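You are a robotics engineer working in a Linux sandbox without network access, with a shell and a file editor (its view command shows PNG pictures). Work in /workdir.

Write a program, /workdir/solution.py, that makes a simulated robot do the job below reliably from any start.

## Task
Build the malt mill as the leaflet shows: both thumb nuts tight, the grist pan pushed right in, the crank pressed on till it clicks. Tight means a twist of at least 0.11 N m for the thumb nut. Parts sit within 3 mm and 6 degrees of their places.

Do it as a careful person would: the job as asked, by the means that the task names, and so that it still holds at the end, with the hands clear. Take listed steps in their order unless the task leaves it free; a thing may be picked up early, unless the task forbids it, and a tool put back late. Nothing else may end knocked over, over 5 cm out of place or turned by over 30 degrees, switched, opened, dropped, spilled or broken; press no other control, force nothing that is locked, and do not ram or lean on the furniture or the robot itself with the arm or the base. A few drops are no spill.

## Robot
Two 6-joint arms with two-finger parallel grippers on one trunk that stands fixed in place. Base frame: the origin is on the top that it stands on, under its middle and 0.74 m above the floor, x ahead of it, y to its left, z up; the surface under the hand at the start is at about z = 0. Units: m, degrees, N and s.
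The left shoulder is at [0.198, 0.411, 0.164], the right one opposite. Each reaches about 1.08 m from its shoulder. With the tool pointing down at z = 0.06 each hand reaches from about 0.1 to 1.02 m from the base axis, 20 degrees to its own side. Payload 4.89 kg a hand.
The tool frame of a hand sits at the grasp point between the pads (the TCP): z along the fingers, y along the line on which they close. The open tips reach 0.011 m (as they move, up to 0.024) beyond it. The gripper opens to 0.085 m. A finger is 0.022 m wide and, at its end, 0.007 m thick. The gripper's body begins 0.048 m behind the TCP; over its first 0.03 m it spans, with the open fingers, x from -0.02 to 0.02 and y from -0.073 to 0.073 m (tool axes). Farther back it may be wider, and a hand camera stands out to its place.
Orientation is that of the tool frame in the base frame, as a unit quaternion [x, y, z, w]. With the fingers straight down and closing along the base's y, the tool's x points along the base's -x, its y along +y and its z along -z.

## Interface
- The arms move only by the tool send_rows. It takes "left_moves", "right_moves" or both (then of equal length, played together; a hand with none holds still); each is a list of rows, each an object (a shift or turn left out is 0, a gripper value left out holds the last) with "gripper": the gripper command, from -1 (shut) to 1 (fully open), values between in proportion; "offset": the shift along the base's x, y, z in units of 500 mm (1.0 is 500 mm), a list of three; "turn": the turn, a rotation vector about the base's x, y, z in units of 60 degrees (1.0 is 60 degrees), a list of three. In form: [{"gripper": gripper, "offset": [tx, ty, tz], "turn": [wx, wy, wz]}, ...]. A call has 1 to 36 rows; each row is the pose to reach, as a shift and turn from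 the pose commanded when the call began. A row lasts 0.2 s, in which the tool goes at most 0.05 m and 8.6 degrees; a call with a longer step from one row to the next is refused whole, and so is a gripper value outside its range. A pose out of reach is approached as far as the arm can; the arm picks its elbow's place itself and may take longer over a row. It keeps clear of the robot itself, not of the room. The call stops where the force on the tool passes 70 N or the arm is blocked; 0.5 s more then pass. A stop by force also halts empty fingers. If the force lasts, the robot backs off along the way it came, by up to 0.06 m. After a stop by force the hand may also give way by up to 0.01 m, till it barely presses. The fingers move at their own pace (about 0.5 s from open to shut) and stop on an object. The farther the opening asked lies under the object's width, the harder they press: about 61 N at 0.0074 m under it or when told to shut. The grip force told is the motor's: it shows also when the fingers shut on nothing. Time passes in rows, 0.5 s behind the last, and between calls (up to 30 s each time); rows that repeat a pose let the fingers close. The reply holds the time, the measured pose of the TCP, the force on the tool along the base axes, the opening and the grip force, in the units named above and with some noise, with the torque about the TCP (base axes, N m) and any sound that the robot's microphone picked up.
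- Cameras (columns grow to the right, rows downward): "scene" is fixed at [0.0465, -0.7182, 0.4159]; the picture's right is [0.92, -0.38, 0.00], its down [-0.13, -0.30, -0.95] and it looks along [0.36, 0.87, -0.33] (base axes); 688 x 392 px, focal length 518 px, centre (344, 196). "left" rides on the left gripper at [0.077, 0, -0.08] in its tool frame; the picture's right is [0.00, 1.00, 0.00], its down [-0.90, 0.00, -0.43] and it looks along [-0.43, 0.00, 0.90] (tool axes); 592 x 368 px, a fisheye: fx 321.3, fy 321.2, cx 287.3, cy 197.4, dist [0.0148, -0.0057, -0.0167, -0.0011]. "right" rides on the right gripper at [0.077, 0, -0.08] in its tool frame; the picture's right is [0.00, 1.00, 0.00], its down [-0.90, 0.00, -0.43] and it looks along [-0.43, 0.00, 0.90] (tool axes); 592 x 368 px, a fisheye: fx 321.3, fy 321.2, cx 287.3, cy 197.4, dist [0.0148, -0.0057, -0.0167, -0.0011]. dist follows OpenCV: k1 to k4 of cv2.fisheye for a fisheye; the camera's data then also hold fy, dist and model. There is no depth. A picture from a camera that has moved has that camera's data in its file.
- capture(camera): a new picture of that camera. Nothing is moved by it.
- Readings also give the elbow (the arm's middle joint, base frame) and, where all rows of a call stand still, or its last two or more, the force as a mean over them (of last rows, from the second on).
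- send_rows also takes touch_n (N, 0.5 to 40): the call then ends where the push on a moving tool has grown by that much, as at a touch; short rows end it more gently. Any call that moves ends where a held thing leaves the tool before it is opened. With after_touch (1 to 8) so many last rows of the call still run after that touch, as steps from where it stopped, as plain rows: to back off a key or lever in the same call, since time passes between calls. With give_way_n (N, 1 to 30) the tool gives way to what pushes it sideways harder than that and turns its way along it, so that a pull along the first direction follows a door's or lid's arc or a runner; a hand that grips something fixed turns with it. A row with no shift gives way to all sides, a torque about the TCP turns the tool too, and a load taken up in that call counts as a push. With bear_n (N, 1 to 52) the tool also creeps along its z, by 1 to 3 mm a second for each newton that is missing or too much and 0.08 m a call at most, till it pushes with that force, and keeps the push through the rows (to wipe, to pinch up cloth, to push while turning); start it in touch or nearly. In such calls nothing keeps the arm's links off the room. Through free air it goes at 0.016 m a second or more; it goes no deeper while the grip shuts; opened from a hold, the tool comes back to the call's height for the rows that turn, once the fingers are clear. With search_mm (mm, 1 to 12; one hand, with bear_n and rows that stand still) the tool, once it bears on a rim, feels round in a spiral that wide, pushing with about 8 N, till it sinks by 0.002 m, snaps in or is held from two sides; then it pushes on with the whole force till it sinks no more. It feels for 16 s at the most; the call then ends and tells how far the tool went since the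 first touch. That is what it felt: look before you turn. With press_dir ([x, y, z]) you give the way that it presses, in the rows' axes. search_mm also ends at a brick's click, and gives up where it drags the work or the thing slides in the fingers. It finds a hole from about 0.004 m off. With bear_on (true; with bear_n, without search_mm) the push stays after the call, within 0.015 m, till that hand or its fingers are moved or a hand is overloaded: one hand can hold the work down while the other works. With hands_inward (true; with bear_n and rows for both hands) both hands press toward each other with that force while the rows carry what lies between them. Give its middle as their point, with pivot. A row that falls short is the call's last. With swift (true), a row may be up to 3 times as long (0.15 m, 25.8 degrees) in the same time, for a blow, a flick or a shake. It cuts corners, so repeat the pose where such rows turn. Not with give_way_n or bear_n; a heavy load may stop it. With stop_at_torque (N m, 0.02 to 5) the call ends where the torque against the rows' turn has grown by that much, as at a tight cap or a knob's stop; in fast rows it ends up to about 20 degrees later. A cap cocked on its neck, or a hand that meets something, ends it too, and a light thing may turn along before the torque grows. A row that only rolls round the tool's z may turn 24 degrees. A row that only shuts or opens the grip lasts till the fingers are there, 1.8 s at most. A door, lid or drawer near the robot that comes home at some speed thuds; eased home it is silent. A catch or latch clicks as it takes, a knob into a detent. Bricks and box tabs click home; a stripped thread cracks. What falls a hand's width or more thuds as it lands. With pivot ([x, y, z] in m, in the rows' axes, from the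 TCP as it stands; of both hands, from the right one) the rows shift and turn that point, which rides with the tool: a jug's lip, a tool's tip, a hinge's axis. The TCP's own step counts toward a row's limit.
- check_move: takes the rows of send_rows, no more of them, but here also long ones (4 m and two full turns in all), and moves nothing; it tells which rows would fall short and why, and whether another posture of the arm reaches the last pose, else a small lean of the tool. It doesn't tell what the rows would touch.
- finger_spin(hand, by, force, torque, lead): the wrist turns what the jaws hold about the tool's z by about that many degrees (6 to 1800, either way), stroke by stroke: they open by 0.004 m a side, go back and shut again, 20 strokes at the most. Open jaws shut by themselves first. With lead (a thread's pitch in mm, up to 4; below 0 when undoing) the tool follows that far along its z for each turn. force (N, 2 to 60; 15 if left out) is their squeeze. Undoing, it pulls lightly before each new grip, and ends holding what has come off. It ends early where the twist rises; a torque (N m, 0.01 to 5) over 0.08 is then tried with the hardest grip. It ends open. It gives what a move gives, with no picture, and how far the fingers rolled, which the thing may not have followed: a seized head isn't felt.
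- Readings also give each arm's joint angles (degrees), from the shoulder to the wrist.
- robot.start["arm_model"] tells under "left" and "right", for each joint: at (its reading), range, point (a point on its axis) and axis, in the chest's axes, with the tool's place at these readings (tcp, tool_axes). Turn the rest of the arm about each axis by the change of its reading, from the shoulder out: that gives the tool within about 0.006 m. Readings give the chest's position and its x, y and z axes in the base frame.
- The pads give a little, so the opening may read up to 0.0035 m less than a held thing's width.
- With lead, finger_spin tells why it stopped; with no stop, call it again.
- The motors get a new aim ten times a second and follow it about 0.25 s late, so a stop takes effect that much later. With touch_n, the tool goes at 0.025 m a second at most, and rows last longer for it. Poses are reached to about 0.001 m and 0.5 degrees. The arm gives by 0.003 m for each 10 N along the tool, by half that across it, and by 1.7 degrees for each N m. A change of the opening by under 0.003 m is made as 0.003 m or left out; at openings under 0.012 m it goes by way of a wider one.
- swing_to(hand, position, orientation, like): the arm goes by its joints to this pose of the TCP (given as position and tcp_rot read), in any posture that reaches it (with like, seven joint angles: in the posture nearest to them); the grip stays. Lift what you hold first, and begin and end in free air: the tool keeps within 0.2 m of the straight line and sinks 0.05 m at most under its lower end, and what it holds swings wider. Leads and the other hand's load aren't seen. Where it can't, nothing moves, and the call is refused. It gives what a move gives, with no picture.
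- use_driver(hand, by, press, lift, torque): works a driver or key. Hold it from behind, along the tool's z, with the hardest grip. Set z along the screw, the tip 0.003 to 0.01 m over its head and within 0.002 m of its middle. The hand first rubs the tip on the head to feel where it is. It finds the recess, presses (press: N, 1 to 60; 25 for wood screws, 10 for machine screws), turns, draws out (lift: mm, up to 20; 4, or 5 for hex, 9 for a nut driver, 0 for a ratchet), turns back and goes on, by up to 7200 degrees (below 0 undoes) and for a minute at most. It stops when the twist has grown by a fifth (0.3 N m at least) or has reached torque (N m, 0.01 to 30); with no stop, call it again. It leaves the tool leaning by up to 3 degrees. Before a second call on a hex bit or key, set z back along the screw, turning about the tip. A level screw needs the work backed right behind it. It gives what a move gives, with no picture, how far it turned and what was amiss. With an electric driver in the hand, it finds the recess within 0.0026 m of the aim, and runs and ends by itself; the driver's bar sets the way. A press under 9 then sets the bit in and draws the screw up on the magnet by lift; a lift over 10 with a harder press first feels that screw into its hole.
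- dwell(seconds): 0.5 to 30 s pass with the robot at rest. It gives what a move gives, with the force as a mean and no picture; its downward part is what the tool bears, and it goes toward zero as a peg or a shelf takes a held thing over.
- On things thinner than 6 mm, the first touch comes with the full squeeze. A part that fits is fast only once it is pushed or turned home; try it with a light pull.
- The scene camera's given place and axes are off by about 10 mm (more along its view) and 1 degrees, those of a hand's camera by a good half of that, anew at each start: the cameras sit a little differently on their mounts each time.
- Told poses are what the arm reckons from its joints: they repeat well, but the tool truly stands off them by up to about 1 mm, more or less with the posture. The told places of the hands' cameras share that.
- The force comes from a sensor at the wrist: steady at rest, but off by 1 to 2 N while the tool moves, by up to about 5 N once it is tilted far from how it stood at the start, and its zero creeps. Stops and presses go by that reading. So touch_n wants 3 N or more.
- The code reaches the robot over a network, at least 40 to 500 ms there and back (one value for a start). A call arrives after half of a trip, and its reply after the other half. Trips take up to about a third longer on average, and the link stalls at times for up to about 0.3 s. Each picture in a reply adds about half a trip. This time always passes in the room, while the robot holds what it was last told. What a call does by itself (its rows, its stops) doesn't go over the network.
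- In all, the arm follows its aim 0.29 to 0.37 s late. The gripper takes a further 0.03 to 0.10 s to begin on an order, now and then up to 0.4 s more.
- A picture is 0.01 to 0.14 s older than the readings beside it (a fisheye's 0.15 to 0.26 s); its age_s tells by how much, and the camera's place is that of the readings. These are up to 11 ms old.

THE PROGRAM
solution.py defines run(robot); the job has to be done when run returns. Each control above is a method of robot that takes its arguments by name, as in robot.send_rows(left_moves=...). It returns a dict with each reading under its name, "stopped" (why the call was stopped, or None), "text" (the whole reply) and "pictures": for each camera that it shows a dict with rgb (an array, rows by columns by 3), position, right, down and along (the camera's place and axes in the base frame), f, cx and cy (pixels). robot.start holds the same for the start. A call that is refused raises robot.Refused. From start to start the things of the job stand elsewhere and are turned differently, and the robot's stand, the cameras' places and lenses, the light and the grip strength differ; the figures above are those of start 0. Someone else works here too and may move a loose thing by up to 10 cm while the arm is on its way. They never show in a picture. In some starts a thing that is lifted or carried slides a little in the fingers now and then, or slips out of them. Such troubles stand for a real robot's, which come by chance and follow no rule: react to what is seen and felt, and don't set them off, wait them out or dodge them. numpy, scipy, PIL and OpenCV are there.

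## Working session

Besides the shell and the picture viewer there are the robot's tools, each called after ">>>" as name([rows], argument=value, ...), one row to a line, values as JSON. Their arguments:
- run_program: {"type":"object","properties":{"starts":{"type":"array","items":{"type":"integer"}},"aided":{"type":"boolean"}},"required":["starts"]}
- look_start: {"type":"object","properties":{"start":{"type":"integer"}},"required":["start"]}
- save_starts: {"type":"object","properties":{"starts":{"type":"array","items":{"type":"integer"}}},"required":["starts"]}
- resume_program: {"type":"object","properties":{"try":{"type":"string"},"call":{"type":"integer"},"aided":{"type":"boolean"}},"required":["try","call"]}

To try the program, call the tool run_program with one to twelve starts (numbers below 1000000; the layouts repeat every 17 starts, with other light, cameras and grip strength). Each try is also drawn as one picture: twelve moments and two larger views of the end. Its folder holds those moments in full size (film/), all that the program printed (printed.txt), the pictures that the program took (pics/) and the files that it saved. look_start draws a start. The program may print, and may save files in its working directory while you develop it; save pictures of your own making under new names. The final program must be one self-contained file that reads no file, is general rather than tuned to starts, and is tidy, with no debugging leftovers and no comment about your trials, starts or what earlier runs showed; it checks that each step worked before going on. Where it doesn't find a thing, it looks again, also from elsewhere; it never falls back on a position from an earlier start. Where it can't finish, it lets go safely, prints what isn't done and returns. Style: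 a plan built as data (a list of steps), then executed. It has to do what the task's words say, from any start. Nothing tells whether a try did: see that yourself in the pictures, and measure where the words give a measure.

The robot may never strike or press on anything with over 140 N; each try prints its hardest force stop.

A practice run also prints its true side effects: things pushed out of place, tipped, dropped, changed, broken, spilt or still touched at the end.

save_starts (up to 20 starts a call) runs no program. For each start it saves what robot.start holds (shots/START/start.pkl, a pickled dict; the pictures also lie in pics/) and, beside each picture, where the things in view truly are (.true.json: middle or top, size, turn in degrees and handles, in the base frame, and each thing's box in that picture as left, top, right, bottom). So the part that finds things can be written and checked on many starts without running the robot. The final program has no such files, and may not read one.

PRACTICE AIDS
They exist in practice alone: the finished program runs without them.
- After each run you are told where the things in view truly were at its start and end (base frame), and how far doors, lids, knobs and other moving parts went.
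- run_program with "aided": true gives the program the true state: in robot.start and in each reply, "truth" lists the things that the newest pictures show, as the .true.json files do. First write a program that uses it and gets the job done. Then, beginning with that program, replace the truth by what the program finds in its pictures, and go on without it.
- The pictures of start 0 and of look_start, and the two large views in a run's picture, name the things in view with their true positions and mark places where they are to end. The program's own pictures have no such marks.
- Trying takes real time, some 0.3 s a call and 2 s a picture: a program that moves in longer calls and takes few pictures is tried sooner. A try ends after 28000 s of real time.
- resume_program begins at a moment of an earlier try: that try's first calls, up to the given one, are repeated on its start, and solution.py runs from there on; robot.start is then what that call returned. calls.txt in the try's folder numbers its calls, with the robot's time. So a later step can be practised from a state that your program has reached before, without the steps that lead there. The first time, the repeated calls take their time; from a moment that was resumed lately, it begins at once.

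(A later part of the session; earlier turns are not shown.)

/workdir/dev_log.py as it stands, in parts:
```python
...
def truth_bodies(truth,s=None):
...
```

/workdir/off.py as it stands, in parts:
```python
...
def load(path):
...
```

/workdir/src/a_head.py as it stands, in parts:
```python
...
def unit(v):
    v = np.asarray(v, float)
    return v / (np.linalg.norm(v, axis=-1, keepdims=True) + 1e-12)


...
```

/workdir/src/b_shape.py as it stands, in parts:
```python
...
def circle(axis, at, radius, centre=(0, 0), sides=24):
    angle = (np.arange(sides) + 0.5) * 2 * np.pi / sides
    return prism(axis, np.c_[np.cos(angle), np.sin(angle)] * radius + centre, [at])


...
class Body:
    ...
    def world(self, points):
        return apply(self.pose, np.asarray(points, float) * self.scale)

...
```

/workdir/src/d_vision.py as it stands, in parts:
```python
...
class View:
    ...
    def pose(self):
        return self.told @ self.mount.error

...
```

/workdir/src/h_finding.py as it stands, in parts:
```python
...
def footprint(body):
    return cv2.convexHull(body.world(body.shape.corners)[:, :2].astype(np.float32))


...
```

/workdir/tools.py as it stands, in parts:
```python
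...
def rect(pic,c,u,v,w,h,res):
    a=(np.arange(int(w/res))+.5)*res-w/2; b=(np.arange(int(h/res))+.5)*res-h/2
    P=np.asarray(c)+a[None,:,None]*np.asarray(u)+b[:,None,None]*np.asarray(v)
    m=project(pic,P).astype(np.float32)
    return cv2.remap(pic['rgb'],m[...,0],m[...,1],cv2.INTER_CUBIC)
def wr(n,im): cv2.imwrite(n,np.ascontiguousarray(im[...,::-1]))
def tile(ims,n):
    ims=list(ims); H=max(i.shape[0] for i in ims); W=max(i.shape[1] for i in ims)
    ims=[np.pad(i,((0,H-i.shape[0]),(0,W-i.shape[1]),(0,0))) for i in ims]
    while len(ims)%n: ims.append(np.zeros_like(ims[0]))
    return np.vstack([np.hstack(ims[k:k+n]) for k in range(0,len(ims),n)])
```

```bash
cd /workdir && cat src/i_job.py dev_log.py exlib.py mock.py
```

```text
# ---------------------------------------------------------------- the job

@dataclass(frozen=True)
class Step:
    """One part of the leaflet: where it sits in the frame (mm), from where it is brought in (mm from the
    seat), the method of the job that puts it home, and the turns about its origin that it may go in with."""
    name: str
    kind: str
    seat: tuple
    entry: tuple
    action: str
    turns: tuple = None


PLAN = [
    Step("rear left bearing", "bearing", (-57.4, 15.1, 79), (0, 0, 14), "insert"),
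    Step("rear right bearing", "bearing", (57.4, 15.1, 79), (0, 0, 14), "insert"),
    Step("front left bearing", "bearing", (-57.4, -15.1, 79), (0, 0, 14), "insert"),
    Step("front right bearing", "bearing", (57.4, -15.1, 79), (0, 0, 14), "insert"),
    Step("idle roller", "idle roller", (0, 15.1, 94.5), (0, 0, 28), "lay"),
    Step("drive roller", "drive roller", (0, -15.1, 94.5), (0, 0, 30), "lay", (turn(X, 28),)),
    Step("left keeper bar", "keeper bar", (-57.4, 0, 101.2), (0, 0, 21), "insert"),
    Step("right keeper bar", "keeper bar", (57.4, 0, 101.2), (0, 0, 21), "insert"),
    Step("left thumb nut", "thumb nut", (-57.4, 0, 121.3), (0, 0, 11), "screw"),
    Step("right thumb nut", "thumb nut", (57.4, 0, 121.3), (0, 0, 11), "screw"),
    Step("crank", "crank", (78.5, -15.1, 94.5), (19, 0, 0), "press", tuple(turn(X, a) for a in (70, 90, 110, -70, -90, -110))),
    Step("hopper", "hopper", (0, 0, 82.3), (0, 0, 30), "lay"),
    Step("grist pan", "pan", (0, 1.6, 17.5), (0, -112, 4), "slide"),
]

APPROACH, HOVER = 0.05, 0.03


@dataclass
class Transfer:
    """A way to take a part and put it down: the hand, the grasp, and the part's pose before and after."""
    hand: str
    grasp: Grasp
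    part: Body
    source: np.ndarray
    target: np.ndarray
    cost: float


def opening(width):
    return min(OPEN, width + 0.016)


def tilt(pose):
    return np.degrees(np.arccos(np.clip(-pose[..., 2, 2], -1, 1)))


class Job:
    def __init__(self, robot):
        self.rig = Rig(robot)
        self.frame = None
        self.loose, self.fixtures, self.mounted = [], [], {}

    # -------- what stands where

    def seat(self, step):
        return self.frame.pose @ shift(np.array(step.seat) * MM * self.frame.scale)

    def assembly(self):
        return [self.frame] + [Body(SHAPES[step.kind], self.frame.pose @ pose, self.frame.scale, step.kind)
                               for step, pose in ((step, self.mounted.get(step.name)) for step in PLAN) if pose is not None]

    def things(self, *without):
        return [body for body in self.assembly() + self.loose + self.fixtures if body not in without]

    def look(self, hand):
        return self.rig.capture(hand)

    def travel(self, hand, pose, gap=None):
        self.rig.things = self.things()
        goal = self.rig.arms[hand].solve(pose)[0]
        if np.isnan(goal).any():
            raise Setback(f"the {hand} arm doesn't reach there")
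        self.rig.travel(hand, goal, gap)

    def park(self, hand):
        self.rig.things = self.things()
        self.rig.travel(hand, np.array(PARKING[0], float))

    # -------- choosing how to take a part

    def room(self, hand, poses, gap, things):
        """What it costs to stand at each of the tool poses; infinite where the hand can't."""
        joints = self.rig.arms[hand].solve(poses)
        joints[tilt(poses) > 62] = np.nan
        free = self.rig.clearance(hand, joints, gap, things=things, other_joints=np.array(PARKING[0], float))
        cost = (tilt(poses) / 30) ** 2 + 0.002 / (np.maximum(free, 0) + 0.002) + (joints[:, 5] / 170) ** 8
        return np.where(free > 0, cost, np.inf)

    def ways(self, hand, grasp, poses, lead, gap, things):
        """The best of a part's poses for a grasp, which also has to get there by way of the lead."""
        tools = np.array([pose @ grasp.tool for pose in poses])
        cost = self.room(hand, tools, gap, things)
        good = np.flatnonzero(np.isfinite(cost))
        if len(good):
            cost[good] += 0.3 * self.room(hand, np.array([lead(tool) for tool in tools[good]]), gap, things)
        return cost.min(), poses[cost.argmin()]

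    def transfers(self, part, targets, entry):
        found, things = [], self.things(part)
        sources = [part.pose @ symmetry for symmetry in SYMMETRIES[part.kind]]
        for hand, handle in itertools.product(HANDS, HANDLES[part.kind]):
            for grasp in handle.grasps(part.scale):
                take, source = self.ways(hand, grasp, sources, lambda tool: tool @ shift(0, 0, -APPROACH),
                                         opening(grasp.width), things)
                if np.isfinite(take):
                    put, target = self.ways(hand, grasp, targets, lambda tool: shift(entry) @ tool,
                                            grasp.width + 0.004, things)
                    if np.isfinite(put):
                        found.append(Transfer(hand, grasp, part, source, target, grasp.cost + take + put))
        return sorted(found, key=lambda transfer: transfer.cost)

    def entry(self, step):
        return self.frame.pose[:3, :3] @ step.entry * MM * self.frame.scale

    def choose(self, step):
        seat = shift(0, 0, 0.005 * (step.kind == "drive roller")) @ self.seat(step)
        targets = [seat @ way for way in step.turns or SYMMETRIES[step.kind]]
        options = [transfer for part in self.loose if part.kind == step.kind
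                   for transfer in self.transfers(part, targets, self.entry(step) + HOVER * Z)[:1]]
        if not options:
            raise Setback("no grasp fits")
        return min(options, key=lambda transfer: transfer.cost)

    # -------- taking and carrying

    def take(self, transfer):
        rig, hand, part, grasp = self.rig, transfer.hand, transfer.part, transfer.grasp
        part.pose = transfer.source
        self.park(other(hand))
        self.travel(hand, part.pose @ grasp.tool @ shift(0, 0, -APPROACH), opening(grasp.width))
        view = self.look(hand)
        seen = fit(part, [view], play(shift(part.middle), (5, 5, 0), (0, 0, 0 if part.kind == "thumb nut" else 5)), self.things(part))
        note("seen", show(inv(part.pose) @ seen.pose), support(seen, [view]))
        part.pose = seen.pose
        goal = part.pose @ grasp.tool
        rig.line(hand, goal @ shift(0, 0, -0.03))
        rig.line(hand, goal, step=0.008)
        rig.grip(hand, 0)
        view = self.look(hand)
        seen = refine(part, [view], play(shift(part.middle), (1, 1, 0), (0, 0, 2)), self.things(part))
        rig.held[hand] = seen.at(inv(view.tool) @ seen.pose)
        note("held", show(grasp.tool @ rig.held[hand].pose), support(seen, [view]), "gap", rig.gap(hand) * 1e3, grasp.width * 1e3)
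        self.loose.remove(part)
        rig.line(hand, shift(0, 0, 0.04) @ rig.tool(hand), step=0.012)

    def measure(self, hand):
        """Fits the frame and the held part anew, in one picture."""
        rig = self.rig
        view = self.look(hand)
        held = rig.held[hand].at(view.tool @ rig.held[hand].pose)
        free = fit(held, [view], play(view.tool, (4, 0.3, 4), (0.5, 5, 0.5)))
        tight = refine(held, [view], play(view.tool, (0.3, 0.2, 0.3), (0.3, 0.5, 0.3)))
        note("in hand free", show(inv(held.pose) @ free.pose), support(free, [view]), "tight", show(inv(held.pose) @ tight.pose), support(tight, [view]))
        distance, angle = apart(held.pose, free.pose)
        held = free if distance > 4 * MM or angle > 3 else tight
        rig.held[hand] = held.at(inv(view.tool) @ held.pose)
        others = self.things(self.frame) + [held]
        seen = fit(self.frame, [view], play(shift(self.frame.middle), (3, 3, 0.2), (0, 0, 2)), others)
        note("frame", show(inv(self.frame.pose) @ seen.pose), support(seen, [view], others))
        self.frame.pose = seen.pose

    def bring(self, step, transfer):
        """Carries the held part to the step's entry; gives the tool's pose with the part in its seat."""
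        rig, hand = self.rig, transfer.hand
        way = shift(self.seat(step)[:3, 3]) @ turn(Z, 0)
        relative = inv(self.frame.pose) @ transfer.target
        relative[:3, 3] = np.array(step.seat) * MM * self.frame.scale

        def home():
            return self.frame.pose @ relative @ inv(rig.held[hand].pose)

        self.travel(hand, shift(self.entry(step) + HOVER * Z) @ home())
        self.measure(hand)
        rig.line(hand, shift(self.entry(step) + 0.006 * Z) @ home(), step=0.01)
        self.measure(hand)
        rig.line(hand, shift(self.entry(step)) @ home())
        return home(), relative

    def release(self, hand, width):
        rig = self.rig
        rig.grip(hand, width + 0.005)
        rig.held[hand] = None
        rig.line(hand, rig.tool(hand) @ shift(0, 0, -APPROACH), step=0.012)


import pickle, time
LOG=[];TRACE=[];T0=time.time()
def show(T): return np.r_[(T[:3,3]*1000).round(2),Rotation.from_matrix(T[:3,:3]).as_euler('xyz',degrees=True).round(2)].tolist()
KNOWN=('position','tcp_rot','contact_force','ft_torque','finger_gap','gripper_force','joint angles','elbow','mean force','chest','joints allow','arm_model','pictures','truth')
def note(*a): TRACE.append('   # '+' '.join(str(np.round(x,3).tolist()) if isinstance(x,(float,np.floating,np.ndarray)) else str(x) for x in a))
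def _wrap(rig):
    inner=rig.call;n=[0]
    def call(control,**a):
        rep=inner(control,**a);n[0]+=1
        if control=='capture':
            LOG.append(dict(cam=a['camera'],pic=rep['pictures'][a['camera']],tag=TAG[0],state={k:v for k,v in rig.state.items() if k not in('pictures','truth','text','arm_model')},truth=rep.get('truth')))
            TRACE.append(f"{n[0]} capture {a['camera']} [{len(LOG)-1}] {TAG[0]}")
        elif control!='check_move':
            hs=[h for h in HANDS if h+'_moves' in a or a.get('hand')==h] or HANDS
            o={k:(len(v) if k.endswith('moves') else np.round(v,3).tolist() if isinstance(v,(list,float)) else v) for k,v in a.items()}
            x={k:v for k,v in rep.items() if not any(w in k for w in KNOWN) and k not in('t','text','stopped')}
            TRACE.append(f"{n[0]} t{rep['t']} {control if control!='send_rows' else ''} {o} "+' '.join(f"{(np.array(rep[h+'_position'])*1e3).round(1).tolist()} F{rep[h+'_contact_force']} gap{rep[h+'_finger_gap']*1e3:.1f} g{rep[h+'_gripper_force']}" for h in hs)+(f" STOP {rep['stopped'][:110]}" if rep['stopped'] and not x else '')+(f' {x}' if x else ''))
        return rep
    rig.call=call
TAG=['']
def _save(robot,rig=None,**k):
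    pickle.dump(dict(start=robot.start,log=LOG,mounts={h:m.error for h,m in rig.mounts.items()} if rig else {},**k),open('log.pkl','wb'))
    open('trace.txt','w').write('\n'.join(TRACE)+'\n');print('real %.0f'%(time.time()-T0))
def truth_bodies(truth,s=None):
    out=[]
    if s is None: s=[t for t in truth if t['name']=='mill frame'][0]['size'][0]/.1553
    for t in truth:
        n=t['name'];c=np.array(t['centre']);y=t['yaw'];foot=t['foot_top_z'][0]
        k={'mill frame':'frame','bronze bearing':'bearing','malt hopper':'hopper','grist pan':'pan','mill crank':'crank'}.get(n,n)
        if k not in SHAPES: continue
        T=shift(c[0],c[1],foot)@turn(Z,y);sc=s
        if k=='pan':T=T@shift(0,.0108*s,0)
        if 'roller' in k:T=shift(c)@turn(Z,y-90)@shift(-.013*s*(k[0]=='d'),0,0)
        if k=='crank':T=shift(c)@turn(Z,y-90)@shift(-.0366*s,-.033*s,0)@turn(X,90)
        if k=='leaflet':sc=t['size'][0]/.430;T=T@shift(0,-.0996*sc,0)
        out.append(Body(SHAPES[k],T,sc,k))
    return out
def aim(target,dist,yaw,pitch=0,roll=0):
    T=turn(Z,yaw)@DOWN@turn(Y,pitch)@turn(X,roll)
    C=T@CAMERA; d=apply(C,[0,-.1,1])-C[:3,3]
    return shift(np.asarray(target)-unit(d)*dist-C[:3,3])@T
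def setup(robot):
    job=Job(robot);rig=job.rig;_wrap(rig)
    B=truth_bodies(robot.start['truth']);job.frame=[b for b in B if b.kind=='frame'][0];rig.table=job.frame.pose[2,3]
    job.fixtures=[b for b in B if b.kind=='leaflet'];job.loose=[b for b in B if b.kind not in('leaflet','frame')]
    for h in HANDS: job.park(h)
    TAG[0]='cal';fits=[]
    for h in HANDS:
        s=rig.arms[h].side;c=job.frame.world([0,0,.06]);q1=heading(c-rig.arms[h].base);vs=[]
        for yaw,p,r,d in((-140,0,0,.17),(-70,20,0,.36),(-30,-20,0,.18),(20,10,20,.36),(70,20,0,.18),(140,0,0,.2)):
            T=aim(c,d,q1-15*s+yaw,p,r)
            if rig.clearance(h,rig.arms[h].solve(T))[0]>.015:
                job.travel(h,T);vs.append(job.look(h))
        b=calibrate(job.frame,vs);note(h,len(vs),show(b.pose),b.scale,show(rig.mounts[h].error),support(b,vs));fits.append(b);job.park(h)
    th={}
    for tr in [robot.start['truth']]+[e['truth'] or [] for e in LOG]:
        for t in tr: th[(t['name'],tuple(np.round(t['centre'],2)))]=t
    job.loose=[b for b in truth_bodies(list(th.values())) if b.kind not in('leaflet','frame')];note(len(job.loose),'loose')
    job.frame=fits[0];job.frame.scale=(fits[0].scale+fits[1].scale)/2;rig.table=job.frame.pose[2,3]
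    for b in job.loose:
        b.scale=job.frame.scale;b.pose[2,3]=rig.table+{'crank':.0107,'idle roller':.0205,'drive roller':.0205}.get(b.kind,0)*b.scale
    return job
def rel(job,h,home): return (job.frame.pose[:3,:3].T@(job.rig.tool(h)[:3,3]-home[:3,3])*1e3).round(2)
def side_look(job,h,target,avoid=None,d=.2):
    rig=job.rig;rig.things=job.things();best=None
    for yaw,p,r in itertools.product(range(0,360,30),(-25,0,20),(0,)):
        T=aim(target,d,yaw,p,r);q=rig.arms[h].solve(T)
        if rig.clearance(h,q)[0]>.02:
            c=unit(apply(T@CAMERA,[0,0,0])-target)@avoid
            if best is None or c>best[0]:best=c,T
    if best: job.travel(h,best[1]);return job.look(h)
# kinematic stand-in for the robot, to catch plain errors before a run
import pickle,json,numpy as np
from scipy.spatial.transform import Rotation as Rot
class Mock:
    class Refused(Exception): pass
    def __init__(s,i,G):
        s.G=G;s.start=pickle.load(open(f'/workdir/shots/{i%17}/start.pkl','rb'));th={}
        for j in (i%17,):
          for c in ['scene','right','left']:
            for t in json.load(open(f'/workdir/shots/{j}/pics/000_{c}.true.json'))['things']: th[(t['name'],tuple(t['centre']))]=t
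        import os
        p=f'/workdir/layouts/{i%17}.json'
        if os.path.exists(p): th=dict(enumerate(json.load(open(p))))
        s.start['truth']=list(th.values());s.st=dict(s.start);s.arms={h:G['Arm'](h,s.start) for h in('left','right')};s.n=0
    def T(s,h):
        T=np.eye(4);T[:3,3]=s.st[h+'_position'];T[:3,:3]=Rot.from_quat(s.st[h+'_tcp_rot']).as_matrix();return T
    def send_rows(s,left_moves=None,right_moves=None,**k):
        s.n+=1
        for h,rows in(('left',left_moves),('right',right_moves)):
            if not rows: continue
            assert len(rows)<=36
            T0=s.T(h);P=T0
            for r in rows:
                T=s.G['nudge'](T0,np.r_[np.array(r.get('offset',[0,0,0]))*.5,np.radians(np.array(r.get('turn',[0,0,0]))*60)])
                d,a=s.G['apart'](P,T);P=T
                if d>.05 or a>8.6: raise s.Refused(f'step {d} {a}')
                if 'gripper' in r:s.st[h+'_finger_gap']=(r['gripper']+1)*.0425
            q=s.arms[h].solve(T)[0]
            s.st[h+'_position']=list(T[:3,3]);s.st[h+'_tcp_rot']=list(Rot.from_matrix(T[:3,:3]).as_quat());s.st[h+'_joint angles']=list(np.insert(q,2,0))
        s.st['stopped']=None;return dict(s.st)
    def finger_spin(s,**k): return dict(s.st,stopped='tight')
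    def dwell(s,**k): return dict(s.st,stopped=None)
    def check_move(s,**k): return dict(text='ok',stopped=None)
    def capture(s,camera):
        C=s.T(camera)@s.G['CAMERA'];p=dict(s.start['pictures'][camera]);p.update(position=C[:3,3],right=C[:3,0],down=C[:3,1],along=C[:3,2])
        return dict(pictures={camera:p},truth=s.start['truth'])
```

```bash
cd /workdir && cat ex7.py ex8.py ex4.py off.py tr.sh; cat /tmp/h2.py /tmp/s2.py; ls runs; python3 - <<'E'
import json
for i in range(17):
    L=json.load(open(f'layouts/{i}.json'))
    f=[t for t in L if t['name']=='mill frame'][0]
    print(i,len(L),[round(x,3) for x in f['centre']],round(f['yaw']))
E
```

```text
def run(robot):
    job=setup(robot);rig=job.rig
    try:
      for k,step in enumerate(PLAN):
        TAG[0]=step.name;tr=job.choose(step);h=tr.hand;note('==',step.name,h,tr.cost,'tilt',tilt(tr.source@tr.grasp.tool),tilt(tr.target@tr.grasp.tool))
        job.take(tr);home,relative=job.bring(step,tr);note('entry',rel(job,h,home));R=job.frame.pose[:3,:3]
        if step.kind=='crank':
            o=other(h);hub=job.frame.world([.09,-.015,.0945])
            rig.send(h,straight(rig.tool(h),shift(-.002*R[:,0])@home,.0025),touch_n=5);note('after touch',rel(job,h,home));job.look(h)
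            if rel(job,h,home)[0]>11:
                rig.send(h,[rig.tool(h)]*3,bear_n=8,search_mm=3,press_dir=list(-R[:,0]));note('after search',rel(job,h,home))
            job.measure(h)
            rig.send(h,straight(rig.tool(h),shift(-.008*R[:,0])@home,.0025),touch_n=12);note('after push',rel(job,h,home));job.measure(h)
            rig.grip(h,.02);job.look(h);rig.held[h]=None;rig.call('dwell',seconds=3);job.look(h);rig.line(h,rig.tool(h)@shift(0,0,-.06));job.look(h)
            job.mounted[step.name]=shift(relative[:3,3]);side_look(job,h,hub,unit(R[:,0]-R[:,1]))
            note([t for t in LOG[-1]['truth'] if 'crank' in t['name'] or 'drive' in t['name'] or 'frame' in t['name']])
            continue
        if step.kind=='pan':
            rig.line(h,shift(R@[0,-.01,.003])@home,step=.008)
            rig.send(h,straight(rig.tool(h),shift(R@[0,-.01,-.003])@home,.0025),touch_n=3);note('after down',rel(job,h,home))
            rig.send(h,straight(rig.tool(h),shift(R@[0,.014,0])@rig.tool(h),.0025),touch_n=5);note('after in',rel(job,h,home))
        else:
            rig.send(h,straight(rig.tool(h),shift(-(.003+.002*('roller' in step.kind))*Z)@home,.0025),touch_n=4 if step.action!='lay' else 6);note('after touch',rel(job,h,home))
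        if step.action=='insert' and rel(job,h,home)[2]>2:
            rig.send(h,[rig.tool(h)]*3,bear_n=10,search_mm=3,press_dir=[0,0,-1]);note('after search',rel(job,h,home))
        if step.action=='screw':
            if k%2: rig.send(h,[rig.tool(h)]*3,bear_n=6,search_mm=2,press_dir=[0,0,-1]);note('after search',rel(job,h,home))
            job.look(h)
            for n in range(5):
                r=rig.call('finger_spin',hand=h,by=720,force=15,torque=.16,lead=1.0+.5*(k%2));note(r['text'][-300:].replace('\n',' | ') if n==0 else '',rel(job,h,home));job.look(h)
                if r['stopped']:break
        if step.kind=='drive roller':job.look(h)
        job.release(h,tr.grasp.width);job.mounted[step.name]=relative
        v=job.look(h);b=Body(SHAPES[step.kind],job.frame.pose@relative,job.frame.scale,step.kind);o=[x for x in job.assembly() if np.abs(x.pose-b.pose).max()>1e-9]
        c=fit(b,[v],play(b.pose,(1,1,4),(0 if 'roller' in step.kind else 2,2,1)),o);note('seated',show(inv(b.pose)@c.pose),support(c,[v],o))
    except Setback as e: print('SETBACK',TAG[0],e)
    _save(robot,rig,job=dict(frame=(job.frame.pose,job.frame.scale),mounted=job.mounted,loose=[(b.kind,b.pose) for b in job.loose]))
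def resume(robot,path,upto):
    D=pickle.load(open(path,'rb'))
    st=dict(D['start']);st.update({k:v for k,v in robot.start.items() if k!='pictures'});robot.start=st
    job=Job(robot);rig=job.rig;_wrap(rig)
    for h in HANDS: rig.mounts[h].error=D['mounts'][h]
    Fp,S=D['job']['frame'];job.frame=Body(SHAPES['frame'],Fp,S,'frame');rig.table=Fp[2,3]
    job.mounted={s.name:D['job']['mounted'][s.name] for s in PLAN[:upto]}
    th={}
    for tr in [D['start']['truth']]+[e['truth'] or [] for e in D['log'][:12]]:
        for t in tr: th[(t['name'],tuple(np.round(t['centre'],2)))]=t
    B=truth_bodies(list(th.values()),S);job.fixtures=[b for b in B if b.kind=='leaflet']
    job.loose=[b for b in B if b.kind in [s.kind for s in PLAN[upto:]]]
    for b in job.loose: b.pose[2,3]=rig.table+{'crank':.0107,'idle roller':.0205,'drive roller':.0205}.get(b.kind,0)*b.scale
    rig.call('dwell',seconds=.5)
    return job
def measure(self,hand):
    rig=self.rig;view=self.look(hand);held=rig.held[hand].at(view.tool@rig.held[hand].pose)
    free=fit(held,[view],play(view.tool,(4,.3,4),(.5,5,.5)));note('in hand free',show(inv(held.pose)@free.pose),support(free,[view]),support(held,[view]))
    others=self.things(self.frame)+[held]
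    seen=fit(self.frame,[view],play(shift(self.frame.middle),(3,3,.2),(0,0,2)),others)
    note('frame',show(inv(self.frame.pose)@seen.pose),support(seen,[view],others));self.frame.pose=seen.pose
Job.measure=measure
def extra(r): return {k:v for k,v in r.items() if not any(w in k for w in KNOWN) and k not in('t','text')}
def run(robot):
    job=resume(robot,'/workdir/runs/009_start15/log.pkl',8);rig=job.rig
    try:
      for k,step in list(enumerate(PLAN))[8:11]:
        TAG[0]=step.name;tr=job.choose(step);h=tr.hand;note('==',step.name,h,tr.cost,'tilt',tilt(tr.source@tr.grasp.tool),tilt(tr.target@tr.grasp.tool))
        job.take(tr);home,relative=job.bring(step,tr);note('entry',rel(job,h,home));R=job.frame.pose[:3,:3]
        if step.kind=='crank':
            o=other(h);hub=job.frame.world([.09,-.015,.0945])
            rig.send(h,straight(rig.tool(h),shift(-.002*R[:,0])@home,.0025),touch_n=5);note('after touch',rel(job,h,home));job.look(h)
            back=shift(job.frame.world([-.068,-.0151,.074]))@shift(-R[:,0]*.011)@turn(Z,heading(R[:,0]))@DOWN@shift(0,0,-tip_reach(0))
            rig.grip(o,0);job.travel(o,shift(-R[:,0]*.02)@back,0);job.look(o);rig.line(o,shift(-R[:,0]*.004)@back)
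            rig.send(o,straight(rig.tool(o),shift(.004*R[:,0])@back,.002),touch_n=3);note('backstop',rel(job,o,back))
            for n in (10,15,20,25,30,36,42,50):
                r=rig.send(h,[rig.tool(h)]*4,bear_n=n,press_dir=list(-R[:,0]));note('bear',n,rel(job,h,home),rel(job,o,back),rig.force(o),r[h+'_ft_torque']);job.look(h)
                if 'click' in str(r.get('heard')):break
            rig.line(h,shift(R[:,0]*.001)@home);rig.line(o,shift(-R[:,0]*.02)@back);job.measure(h)
            rig.grip(h,.02);job.look(h);rig.held[h]=None;rig.call('dwell',seconds=5);job.look(h);rig.line(h,rig.tool(h)@shift(0,0,-.06));job.look(h)
            job.mounted[step.name]=shift(relative[:3,3]);side_look(job,h,hub,unit(R[:,0]-R[:,1]))
            note([t for t in LOG[-1]['truth'] if 'crank' in t['name'] or 'drive' in t['name'] or 'frame' in t['name']])
            continue
        rig.send(h,straight(rig.tool(h),shift(-.003*Z)@home,.0025),touch_n=4);note('after touch',rel(job,h,home));job.look(h)
        if k%2: rig.send(h,[rig.tool(h)]*3,bear_n=6,search_mm=2,press_dir=[0,0,-1]);note('after search',rel(job,h,home))
        for n in range(12):
            r=rig.call('finger_spin',hand=h,by=360,force=15,torque=.16,lead=1.0);note(rel(job,h,home),r[h+'_ft_torque'],r['stopped']);v=job.look(h)
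            b=Body(SHAPES[step.kind],job.frame.pose@relative@shift(0,0,.002),job.frame.scale);c=fit(b,[v],play(b.pose,(.3,.3,5)));note('nut',show(inv(job.frame.pose@relative)@c.pose),support(c,[v]),[t['foot_top_z'] for t in LOG[-1]['truth'] if 'nut' in t['name']])
            if r['stopped']:break
        job.release(h,tr.grasp.width);job.mounted[step.name]=relative;v=job.look(h)
    except Setback as e: print('SETBACK',TAG[0],e)
    _save(robot,rig,job=dict(frame=(job.frame.pose,job.frame.scale),mounted=job.mounted,loose=[(b.kind,b.pose) for b in job.loose]))
def aim(target,dist,yaw,pitch=0,roll=0):
    T=turn(Z,yaw)@DOWN@turn(Y,pitch)@turn(X,roll)
    C=T@CAMERA; d=apply(C,[0,-.1,1])-C[:3,3]
    return shift(np.asarray(target)-unit(d)*dist-C[:3,3])@T
def run(robot):
    rig=Rig(robot);_wrap(rig)
    B=truth_bodies(robot.start['truth']);rig.things=B;F=[b for b in B if b.kind=='frame'][0];rig.table=F.pose[2,3]
    t0=time.time()
    for h in HANDS: rig.travel(h,np.array(PARKING[0],float))
    def go(h,T,tag):
        q=rig.arms[h].solve(T)[0]
        if rig.clearance(h,q)[0]<.02: return False
        try: rig.travel(h,q)
        except Setback as e: print(h,tag,e,rig.state['text'][-400:]);return False
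        TAG[0]=tag;rig.capture(h);return True
    for h in HANDS:
        s=rig.arms[h].side
        for x,y in((.5,-.4),(.5,-.15),(.3,-.15),(.15,-.1),(.15,.15),(.25,.35),(.45,.1)):
            for yaw in (0,30,-30,60,-60,90,-90):
                if go(h,aim((x,y*s,0),.4,yaw*s,18),'survey'):break
        c=F.world([0,0,.06]);q1=heading(c-rig.arms[h].base)
        for yaw,p,r in((-150,0,0),(-90,20,0),(-45,-20,0),(0,0,0),(0,10,25),(45,-20,0),(90,20,0),(90,0,-25),(140,0,0)):
            go(h,aim(c,.21,q1-15*s+yaw,p,r),'frame')
        for x,y in itertools.product((.3,.35,.4,.25,.45,.2),(-.1,0,.1,-.2,.2)):
            T=shift(x,y,rig.table+.04)@DOWN;q=rig.arms[h].solve(T)[0]
            if rig.clearance(h,q,gap=0.)[0]>.014 and min(b.clearance(T[None,:3,3],np.array([0.]))[0] for b in B)>.045:
                rig.travel(h,q,0.);TAG[0]='shut';rig.capture(h);f0=rig.force(h)
                r=rig.send(h,straight(T,shift(0,0,-.022)@T,.001),touch_n=4)
                print(h,'touch',r['stopped'],rig.tool(h)[2,3],rig.force(h)-f0,'table',rig.table)
                LOG[-1]['touch']=(rig.tool(h)[2,3],rig.force(h)-f0)
                rig.line(h,shift(0,0,.1)@T);rig.grip(h,OPEN);break
        rig.travel(h,np.array(PARKING[0],float))
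    print('real',time.time()-t0)
    _save(robot)
# offline helpers: exec the sources, load logs, draw overlays
import sys,pickle,time,glob,json
for f in sorted(glob.glob('/workdir/src/*.py')): exec(compile(open(f).read(),f,'exec'))
exec(open('/workdir/dev_log.py').read())
sys.path.insert(0,'/workdir')
from tools import wr,tile
def load(path):
    D=pickle.load(open(path,'rb'))
    class R: start=D['start']
    rig=Rig(R);V=[]
    for e in D['log']:
        rig.state.update(e['state']);rig.call=lambda c,**k:dict(pictures={e['cam']:e['pic']})
        v=rig.capture(e['cam']);v.tag=e['tag'];v.hand=e['cam'];v.e=e;v.read=rig.tool(e['cam']);V.append(v)
    for h,m in D.get('mounts',{}).items(): rig.mounts[h].error=m
    return D,rig,V
def overlay(view,bodies,z=3,pad=12,reach=1.5,raw=False,others=()):
    E=[Outline(b,view,[o for o in bodies if o is not b]+list(others)) for b in bodies]
    px=np.vstack([e.pixels for e in E])
    if not len(px): return np.zeros((10,10,3),np.uint8)
    lo=np.maximum(px.min(0)-pad,0).astype(int); hi=(px.max(0)+pad).astype(int)
    im=view.image[lo[1]:hi[1],lo[0]:hi[0]]
    if z>20: z=z/max(im.shape[:2])
    im=cv2.resize(im,None,fx=z,fy=z,interpolation=cv2.INTER_CUBIC); im=(255*(np.clip(im,0,255)/255)**.75).astype(np.uint8)
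    if raw: return im
    for e in E:
        o,c=e.nearest(reach)
        for p,oo,cc in zip(e.pixels,o,c):
            q=((p-lo+.5)*z-.5)*16
            cv2.circle(im,(int(q[0]),int(q[1])),14,(0,255,0) if cc>.3 and abs(oo)<.7 else (0,80,255),-1,cv2.LINE_AA,4)
    return im
#!/bin/bash
# tr.sh run from-pattern to-pattern
sed -n "/$2/,/${3:-XXXX}/p" runs/$1/trace.txt | sed "s/'left_moves'/L/;s/'right_moves'/R/;s/the force on the tool changed by as much as was asked/TOUCH/;s/; the commanded pose now lies on the row's line, as far along as the tool got//;s/; the commanded pose is now the measured one/ CM/;s/stopped in row/row/;s/ hand)/)/;s/'//g;s/, /,/g" | cut -c1-${4:-260}
exec(open('/workdir/off.py').read())
M=pickle.load(open('/workdir/mounts006.pkl','rb'));ims=[]
def compare(found,TB):
    out=[]
    for b in found:
        t=min([t for t in TB if t.kind==b.kind],key=lambda t:np.linalg.norm(t.middle-b.middle))
        a=min(apart(b.pose@s,t.pose)[1] for s in SYMMETRIES.get(b.kind,[np.eye(4)]))
        out.append(f"{b.kind[-6:]} {np.linalg.norm(t.middle-b.middle)*1e3:.0f}/{a:.0f}")
    return ', '.join(out)
for s in map(int,sys.argv[1:]):
    D,rig,V=load(f'/workdir/runs/006_start{s}/log.pkl');V=[v for v in V if v.tag=='survey']
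    TB=truth_bodies(json.load(open(f'/workdir/layouts/{s%17}.json')));F=[b for b in TB if b.kind=='frame'][0];z=F.pose[2,3]
    t=time.time()
    for h in HANDS: rig.mounts[h].learn_backdrops([v for v in V if v.hand==h])
    C=Chart(V,-.005);bare=C.bare_table();area=cv2.fillConvexPoly(np.zeros(bare.shape,np.uint8),cv2.convexHull(np.argwhere(bare)[:,::-1].astype(np.int32)),1)>0
    t1=time.time();TRACE.clear()
    big=C.find(dict(frame=1,leaflet=1,hopper=1),1.0,area,True);t2=time.time();print(s,compare(big,TB),np.round([b.scale for b in big],2),'%.0f %.0f'%(t1-t,t2-t1))
    for h in HANDS: rig.mounts[h].error=M[s,h]
    L=[b for b in big if b.kind=='leaflet'];C=Chart(V,z,[F]+L);t3=time.time()
    found=C.find(COUNTS,F.scale,area);print('  ',len(found),compare(found,TB),'%.0f'%(time.time()-t3))
    open(f'/tmp/cand{s}.txt','w').write('\n'.join(TRACE))
    ims.append(np.dstack([C.odd[1]*255]*2+[np.where(area,C.odd[1]*255,128)]).astype(np.uint8)[::-1,::-1])
wr('/workdir/v/a.png',tile(ims,3))
import pickle,sys,cv2,numpy as np
sys.path.insert(0,'/workdir')
from tools import *
L=pickle.load(open(sys.argv[1],'rb'))['log']
idx=eval(sys.argv[2]);z=float(sys.argv[3]);n=int(sys.argv[4]);crop=eval(sys.argv[5]) if len(sys.argv)>5 else (0,592,0,368)
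ims=[]
for i in idx:
    im=cv2.resize(L[i]['pic']['rgb'][crop[2]:crop[3],crop[0]:crop[1]],None,fx=z,fy=z,interpolation=cv2.INTER_AREA if z<1 else cv2.INTER_CUBIC)
    im=(255*(im/255)**.8).astype(np.uint8);cv2.putText(im,str(i),(3,18),0,.6,(0,255,255),2);ims.append(im)
wr('/workdir/v/a.png',tile(ims,n))
002_start4
003_start4
005_start4
006_start22
006_start27
006_start32
006_start4
006_start7
006_start9
007_start22
007_start4
008_start4
009_start15
009_start21
009_start32
009_start4
010_start15
0 16 [0.294, 0.238, 0.064] -12
1 16 [0.351, -0.082, 0.062] -124
2 16 [0.49, 0.113, 0.064] 178
3 16 [0.175, -0.01, 0.063] -81
4 16 [0.356, 0.003, 0.055] -88
5 16 [0.223, 0.113, 0.055] 13
6 16 [0.274, -0.03, 0.056] -77
7 16 [0.093, -0.141, 0.055] 91
8 16 [0.372, -0.132, 0.063] -166
9 16 [0.263, -0.158, 0.063] -86
10 16 [0.205, 0.108, 0.06] -25
11 16 [0.345, 0.149, 0.054] -99
12 16 [0.414, -0.029, 0.058] 94
13 15 [0.292, 0.01, 0.056] -50
14 16 [0.353, 0.153, 0.061] 97
15 16 [0.35, 0.031, 0.058] -86
16 16 [0.339, -0.181, 0.065] -175
```

View /workdir/start0/pics/000_scene.png

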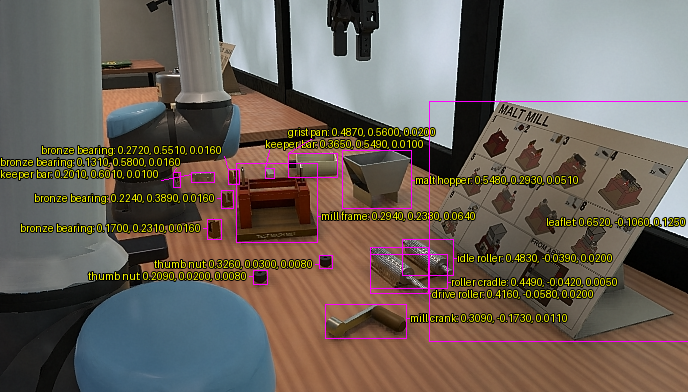

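```bash
cd /workdir && cat tools.py | head -40; cat > /tmp/lay.py <<'E'
exec(open('/workdir/off.py').read())
ims=[]
for i in range(17):
    TB=truth_bodies(json.load(open(f'/workdir/layouts/{i}.json')))
    im=np.full((260,420,3),235,np.uint8)
    def P(p): p=np.atleast_2d(p); return np.c_[210-p[:,1]*300,225-p[:,0]*300].round().astype(np.int32)
    for y in(.42,-.42): cv2.rectangle(im,tuple(P([-.04,y-.096])[0].tolist()),tuple(P([.16,y+.096])[0].tolist()),(170,170,170),-1);cv2.circle(im,tuple(P([.06,y])[0].tolist()),20,(90,120,200),-1)
    cv2.circle(im,tuple(P([0,0])[0].tolist()),16,(60,60,60),-1)
    col={'frame':(200,40,40),'pan':(0,150,0),'hopper':(0,0,220),'crank':(200,0,200),'leaflet':(150,150,100),'bearing':(200,120,0),'thumb nut':(0,0,0),'keeper bar':(0,170,170)}
    for b in TB:
        cv2.fillConvexPoly(im,P(footprint(b)[:,0]),col.get(b.kind,(100,100,100)))
        if b.kind=='frame':
            cv2.polylines(im,[P(b.world([[0,0,0],[0,-.19,0]]))],False,(0,150,0),2)
            cv2.polylines(im,[P(b.world([[0,-.015,0],[.17,-.015,0]]))],False,(200,0,200),2)
        if b.kind=='pan': cv2.polylines(im,[P(b.world([[0,0,0],[0,-.075,0]]))],False,(0,0,0),2)
    cv2.putText(im,str(i),(3,18),0,.6,(0,0,0),2);ims.append(im)
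wr('/workdir/v/a.png',tile(ims,4))
E
python3 /tmp/lay.py
```

```text
import numpy as np, cv2, pickle, json
def project(pic,P):
    P=np.asarray(P,float); d=P-pic['position']
    x,y,z=d@pic['right'],d@pic['down'],d@pic['along']
    if 'dist' in pic:
        r=np.hypot(x,y)+1e-12; th=np.arctan2(r,z); k=pic['dist']; t2=th*th
        td=th*(1+t2*(k[0]+t2*(k[1]+t2*(k[2]+t2*k[3]))))
        return np.stack([pic['f']*td*x/r+pic['cx'],pic['fy']*td*y/r+pic['cy']],-1)
    return np.stack([pic['f']*x/z+pic['cx'],pic['f']*y/z+pic['cy']],-1)
def rays(pic,uv):
    uv=np.asarray(uv,float)
    x=(uv[...,0]-pic['cx'])/pic['f']; y=(uv[...,1]-pic['cy'])/pic.get('fy',pic['f'])
    if 'dist' in pic:
        td=np.hypot(x,y)+1e-12; th=td.copy(); k=pic['dist']
        for _ in range(12):
            t2=th*th; th=td/(1+t2*(k[0]+t2*(k[1]+t2*(k[2]+t2*k[3]))))
        s=np.sin(th)/td; v=np.stack([x*s,y*s,np.cos(th)],-1)
    else:
        v=np.stack([x,y,np.ones_like(x)],-1); v/=np.linalg.norm(v,axis=-1,keepdims=True)
    return v@np.stack([pic['right'],pic['down'],pic['along']])
def rect(pic,c,u,v,w,h,res):
    a=(np.arange(int(w/res))+.5)*res-w/2; b=(np.arange(int(h/res))+.5)*res-h/2
    P=np.asarray(c)+a[None,:,None]*np.asarray(u)+b[:,None,None]*np.asarray(v)
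    m=project(pic,P).astype(np.float32)
    return cv2.remap(pic['rgb'],m[...,0],m[...,1],cv2.INTER_CUBIC)
def wr(n,im): cv2.imwrite(n,np.ascontiguousarray(im[...,::-1]))
def tile(ims,n):
    ims=list(ims); H=max(i.shape[0] for i in ims); W=max(i.shape[1] for i in ims)
    ims=[np.pad(i,((0,H-i.shape[0]),(0,W-i.shape[1]),(0,0))) for i in ims]
    while len(ims)%n: ims.append(np.zeros_like(ims[0]))
    return np.vstack([np.hstack(ims[k:k+n]) for k in range(0,len(ims),n)])
```

View /workdir/v/a.png

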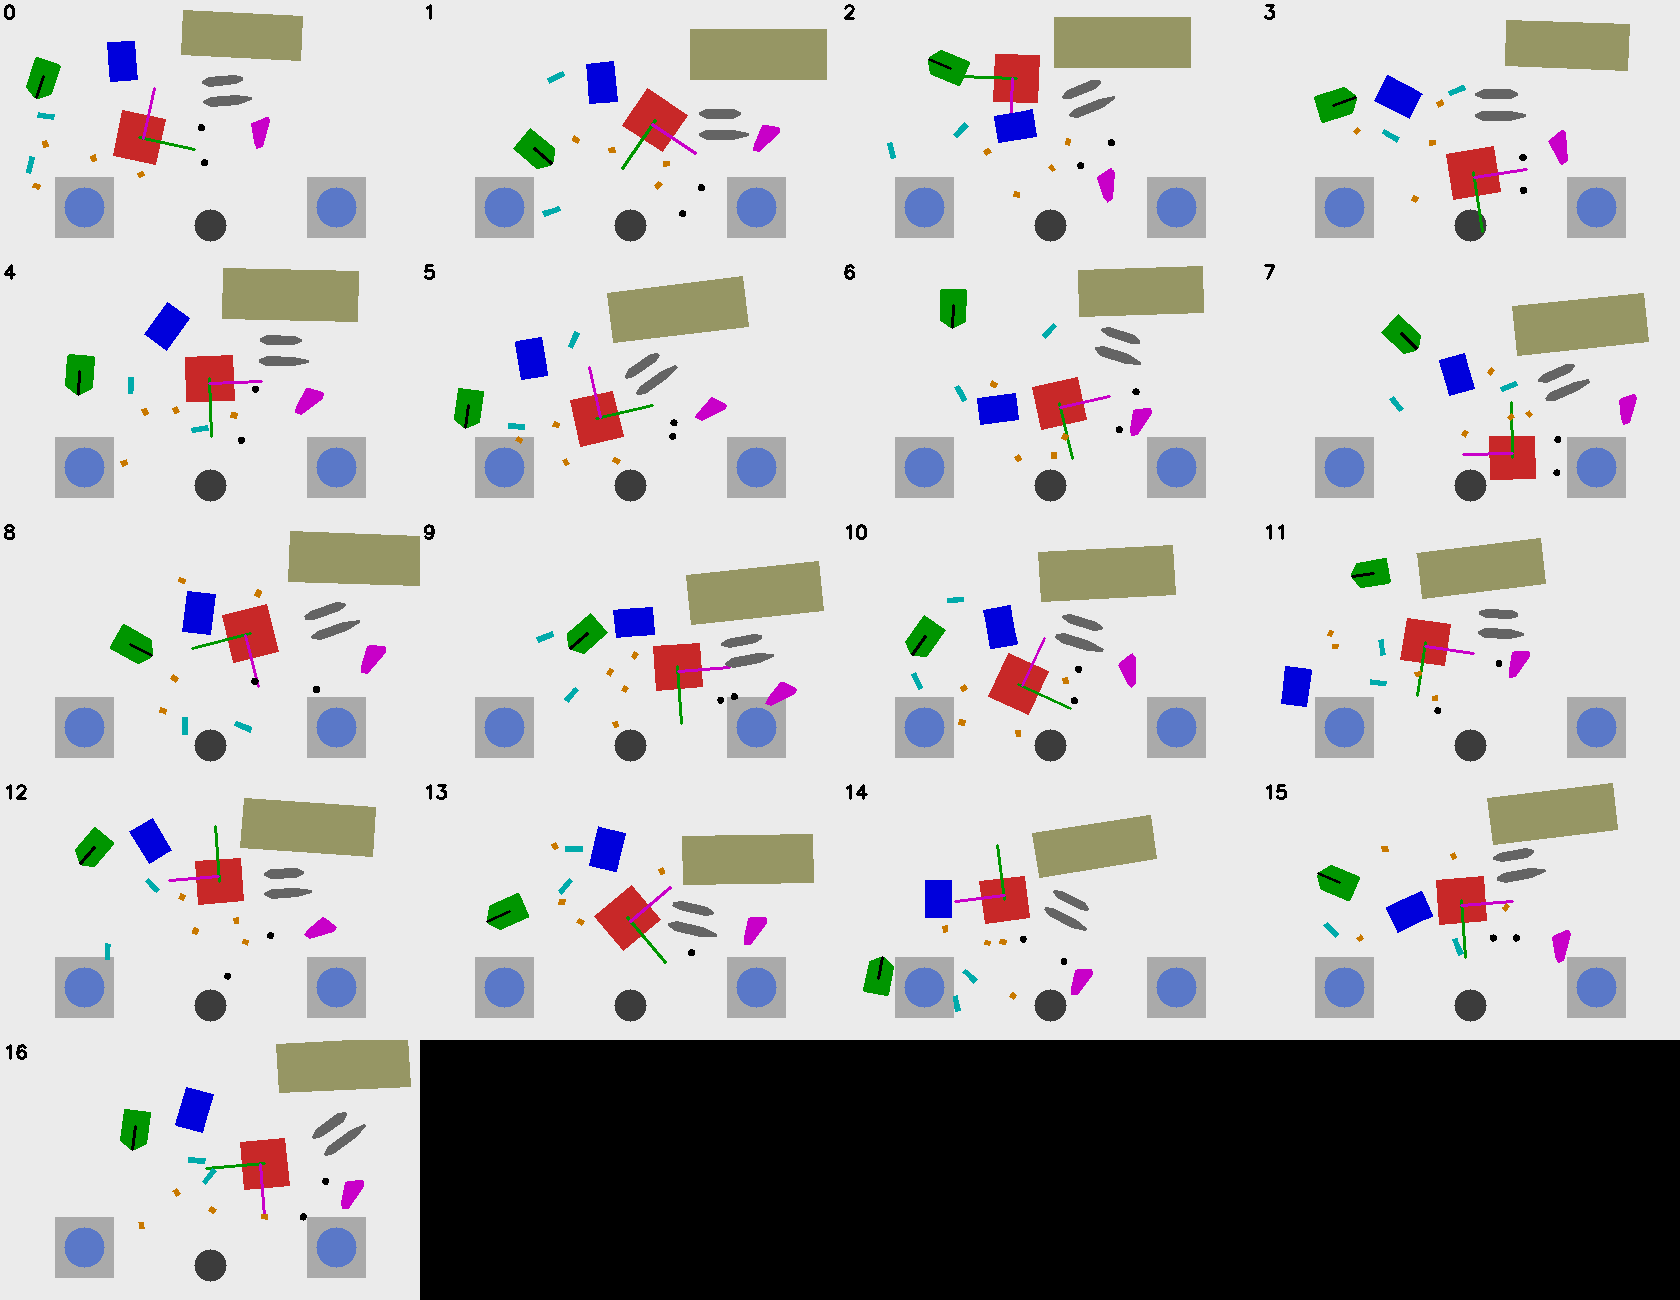

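```bash
cd /workdir && cat > /tmp/lf.py <<'E'
exec(open('/workdir/off.py').read())
from tools import rect
ims=[]
for i in (0,2,3,5,10,11,12,13,14):
    S=pickle.load(open(f'/workdir/shots/{i}/start.pkl','rb'))
    L=[b for b in truth_bodies(json.load(open(f'/workdir/layouts/{i}.json'))) if b.kind=='leaflet'][0]
    c=L.world([0,.0785,.1365]);u=L.pose[:3,0];v=-unit(L.pose[:3,:3]@[0,157,273])
    im=rect(S['pictures']['scene'],c,u,v,.45,.33,.00085)
    im=(255*np.clip(im/np.percentile(im,95),0,1)**.9).astype(np.uint8);cv2.putText(im,str(i),(3,18),0,.6,(255,0,0),2);ims.append(im)
wr('/workdir/v/a.png',tile(ims,3))
E
python3 /tmp/lf.py
```

```text
(no output)
```

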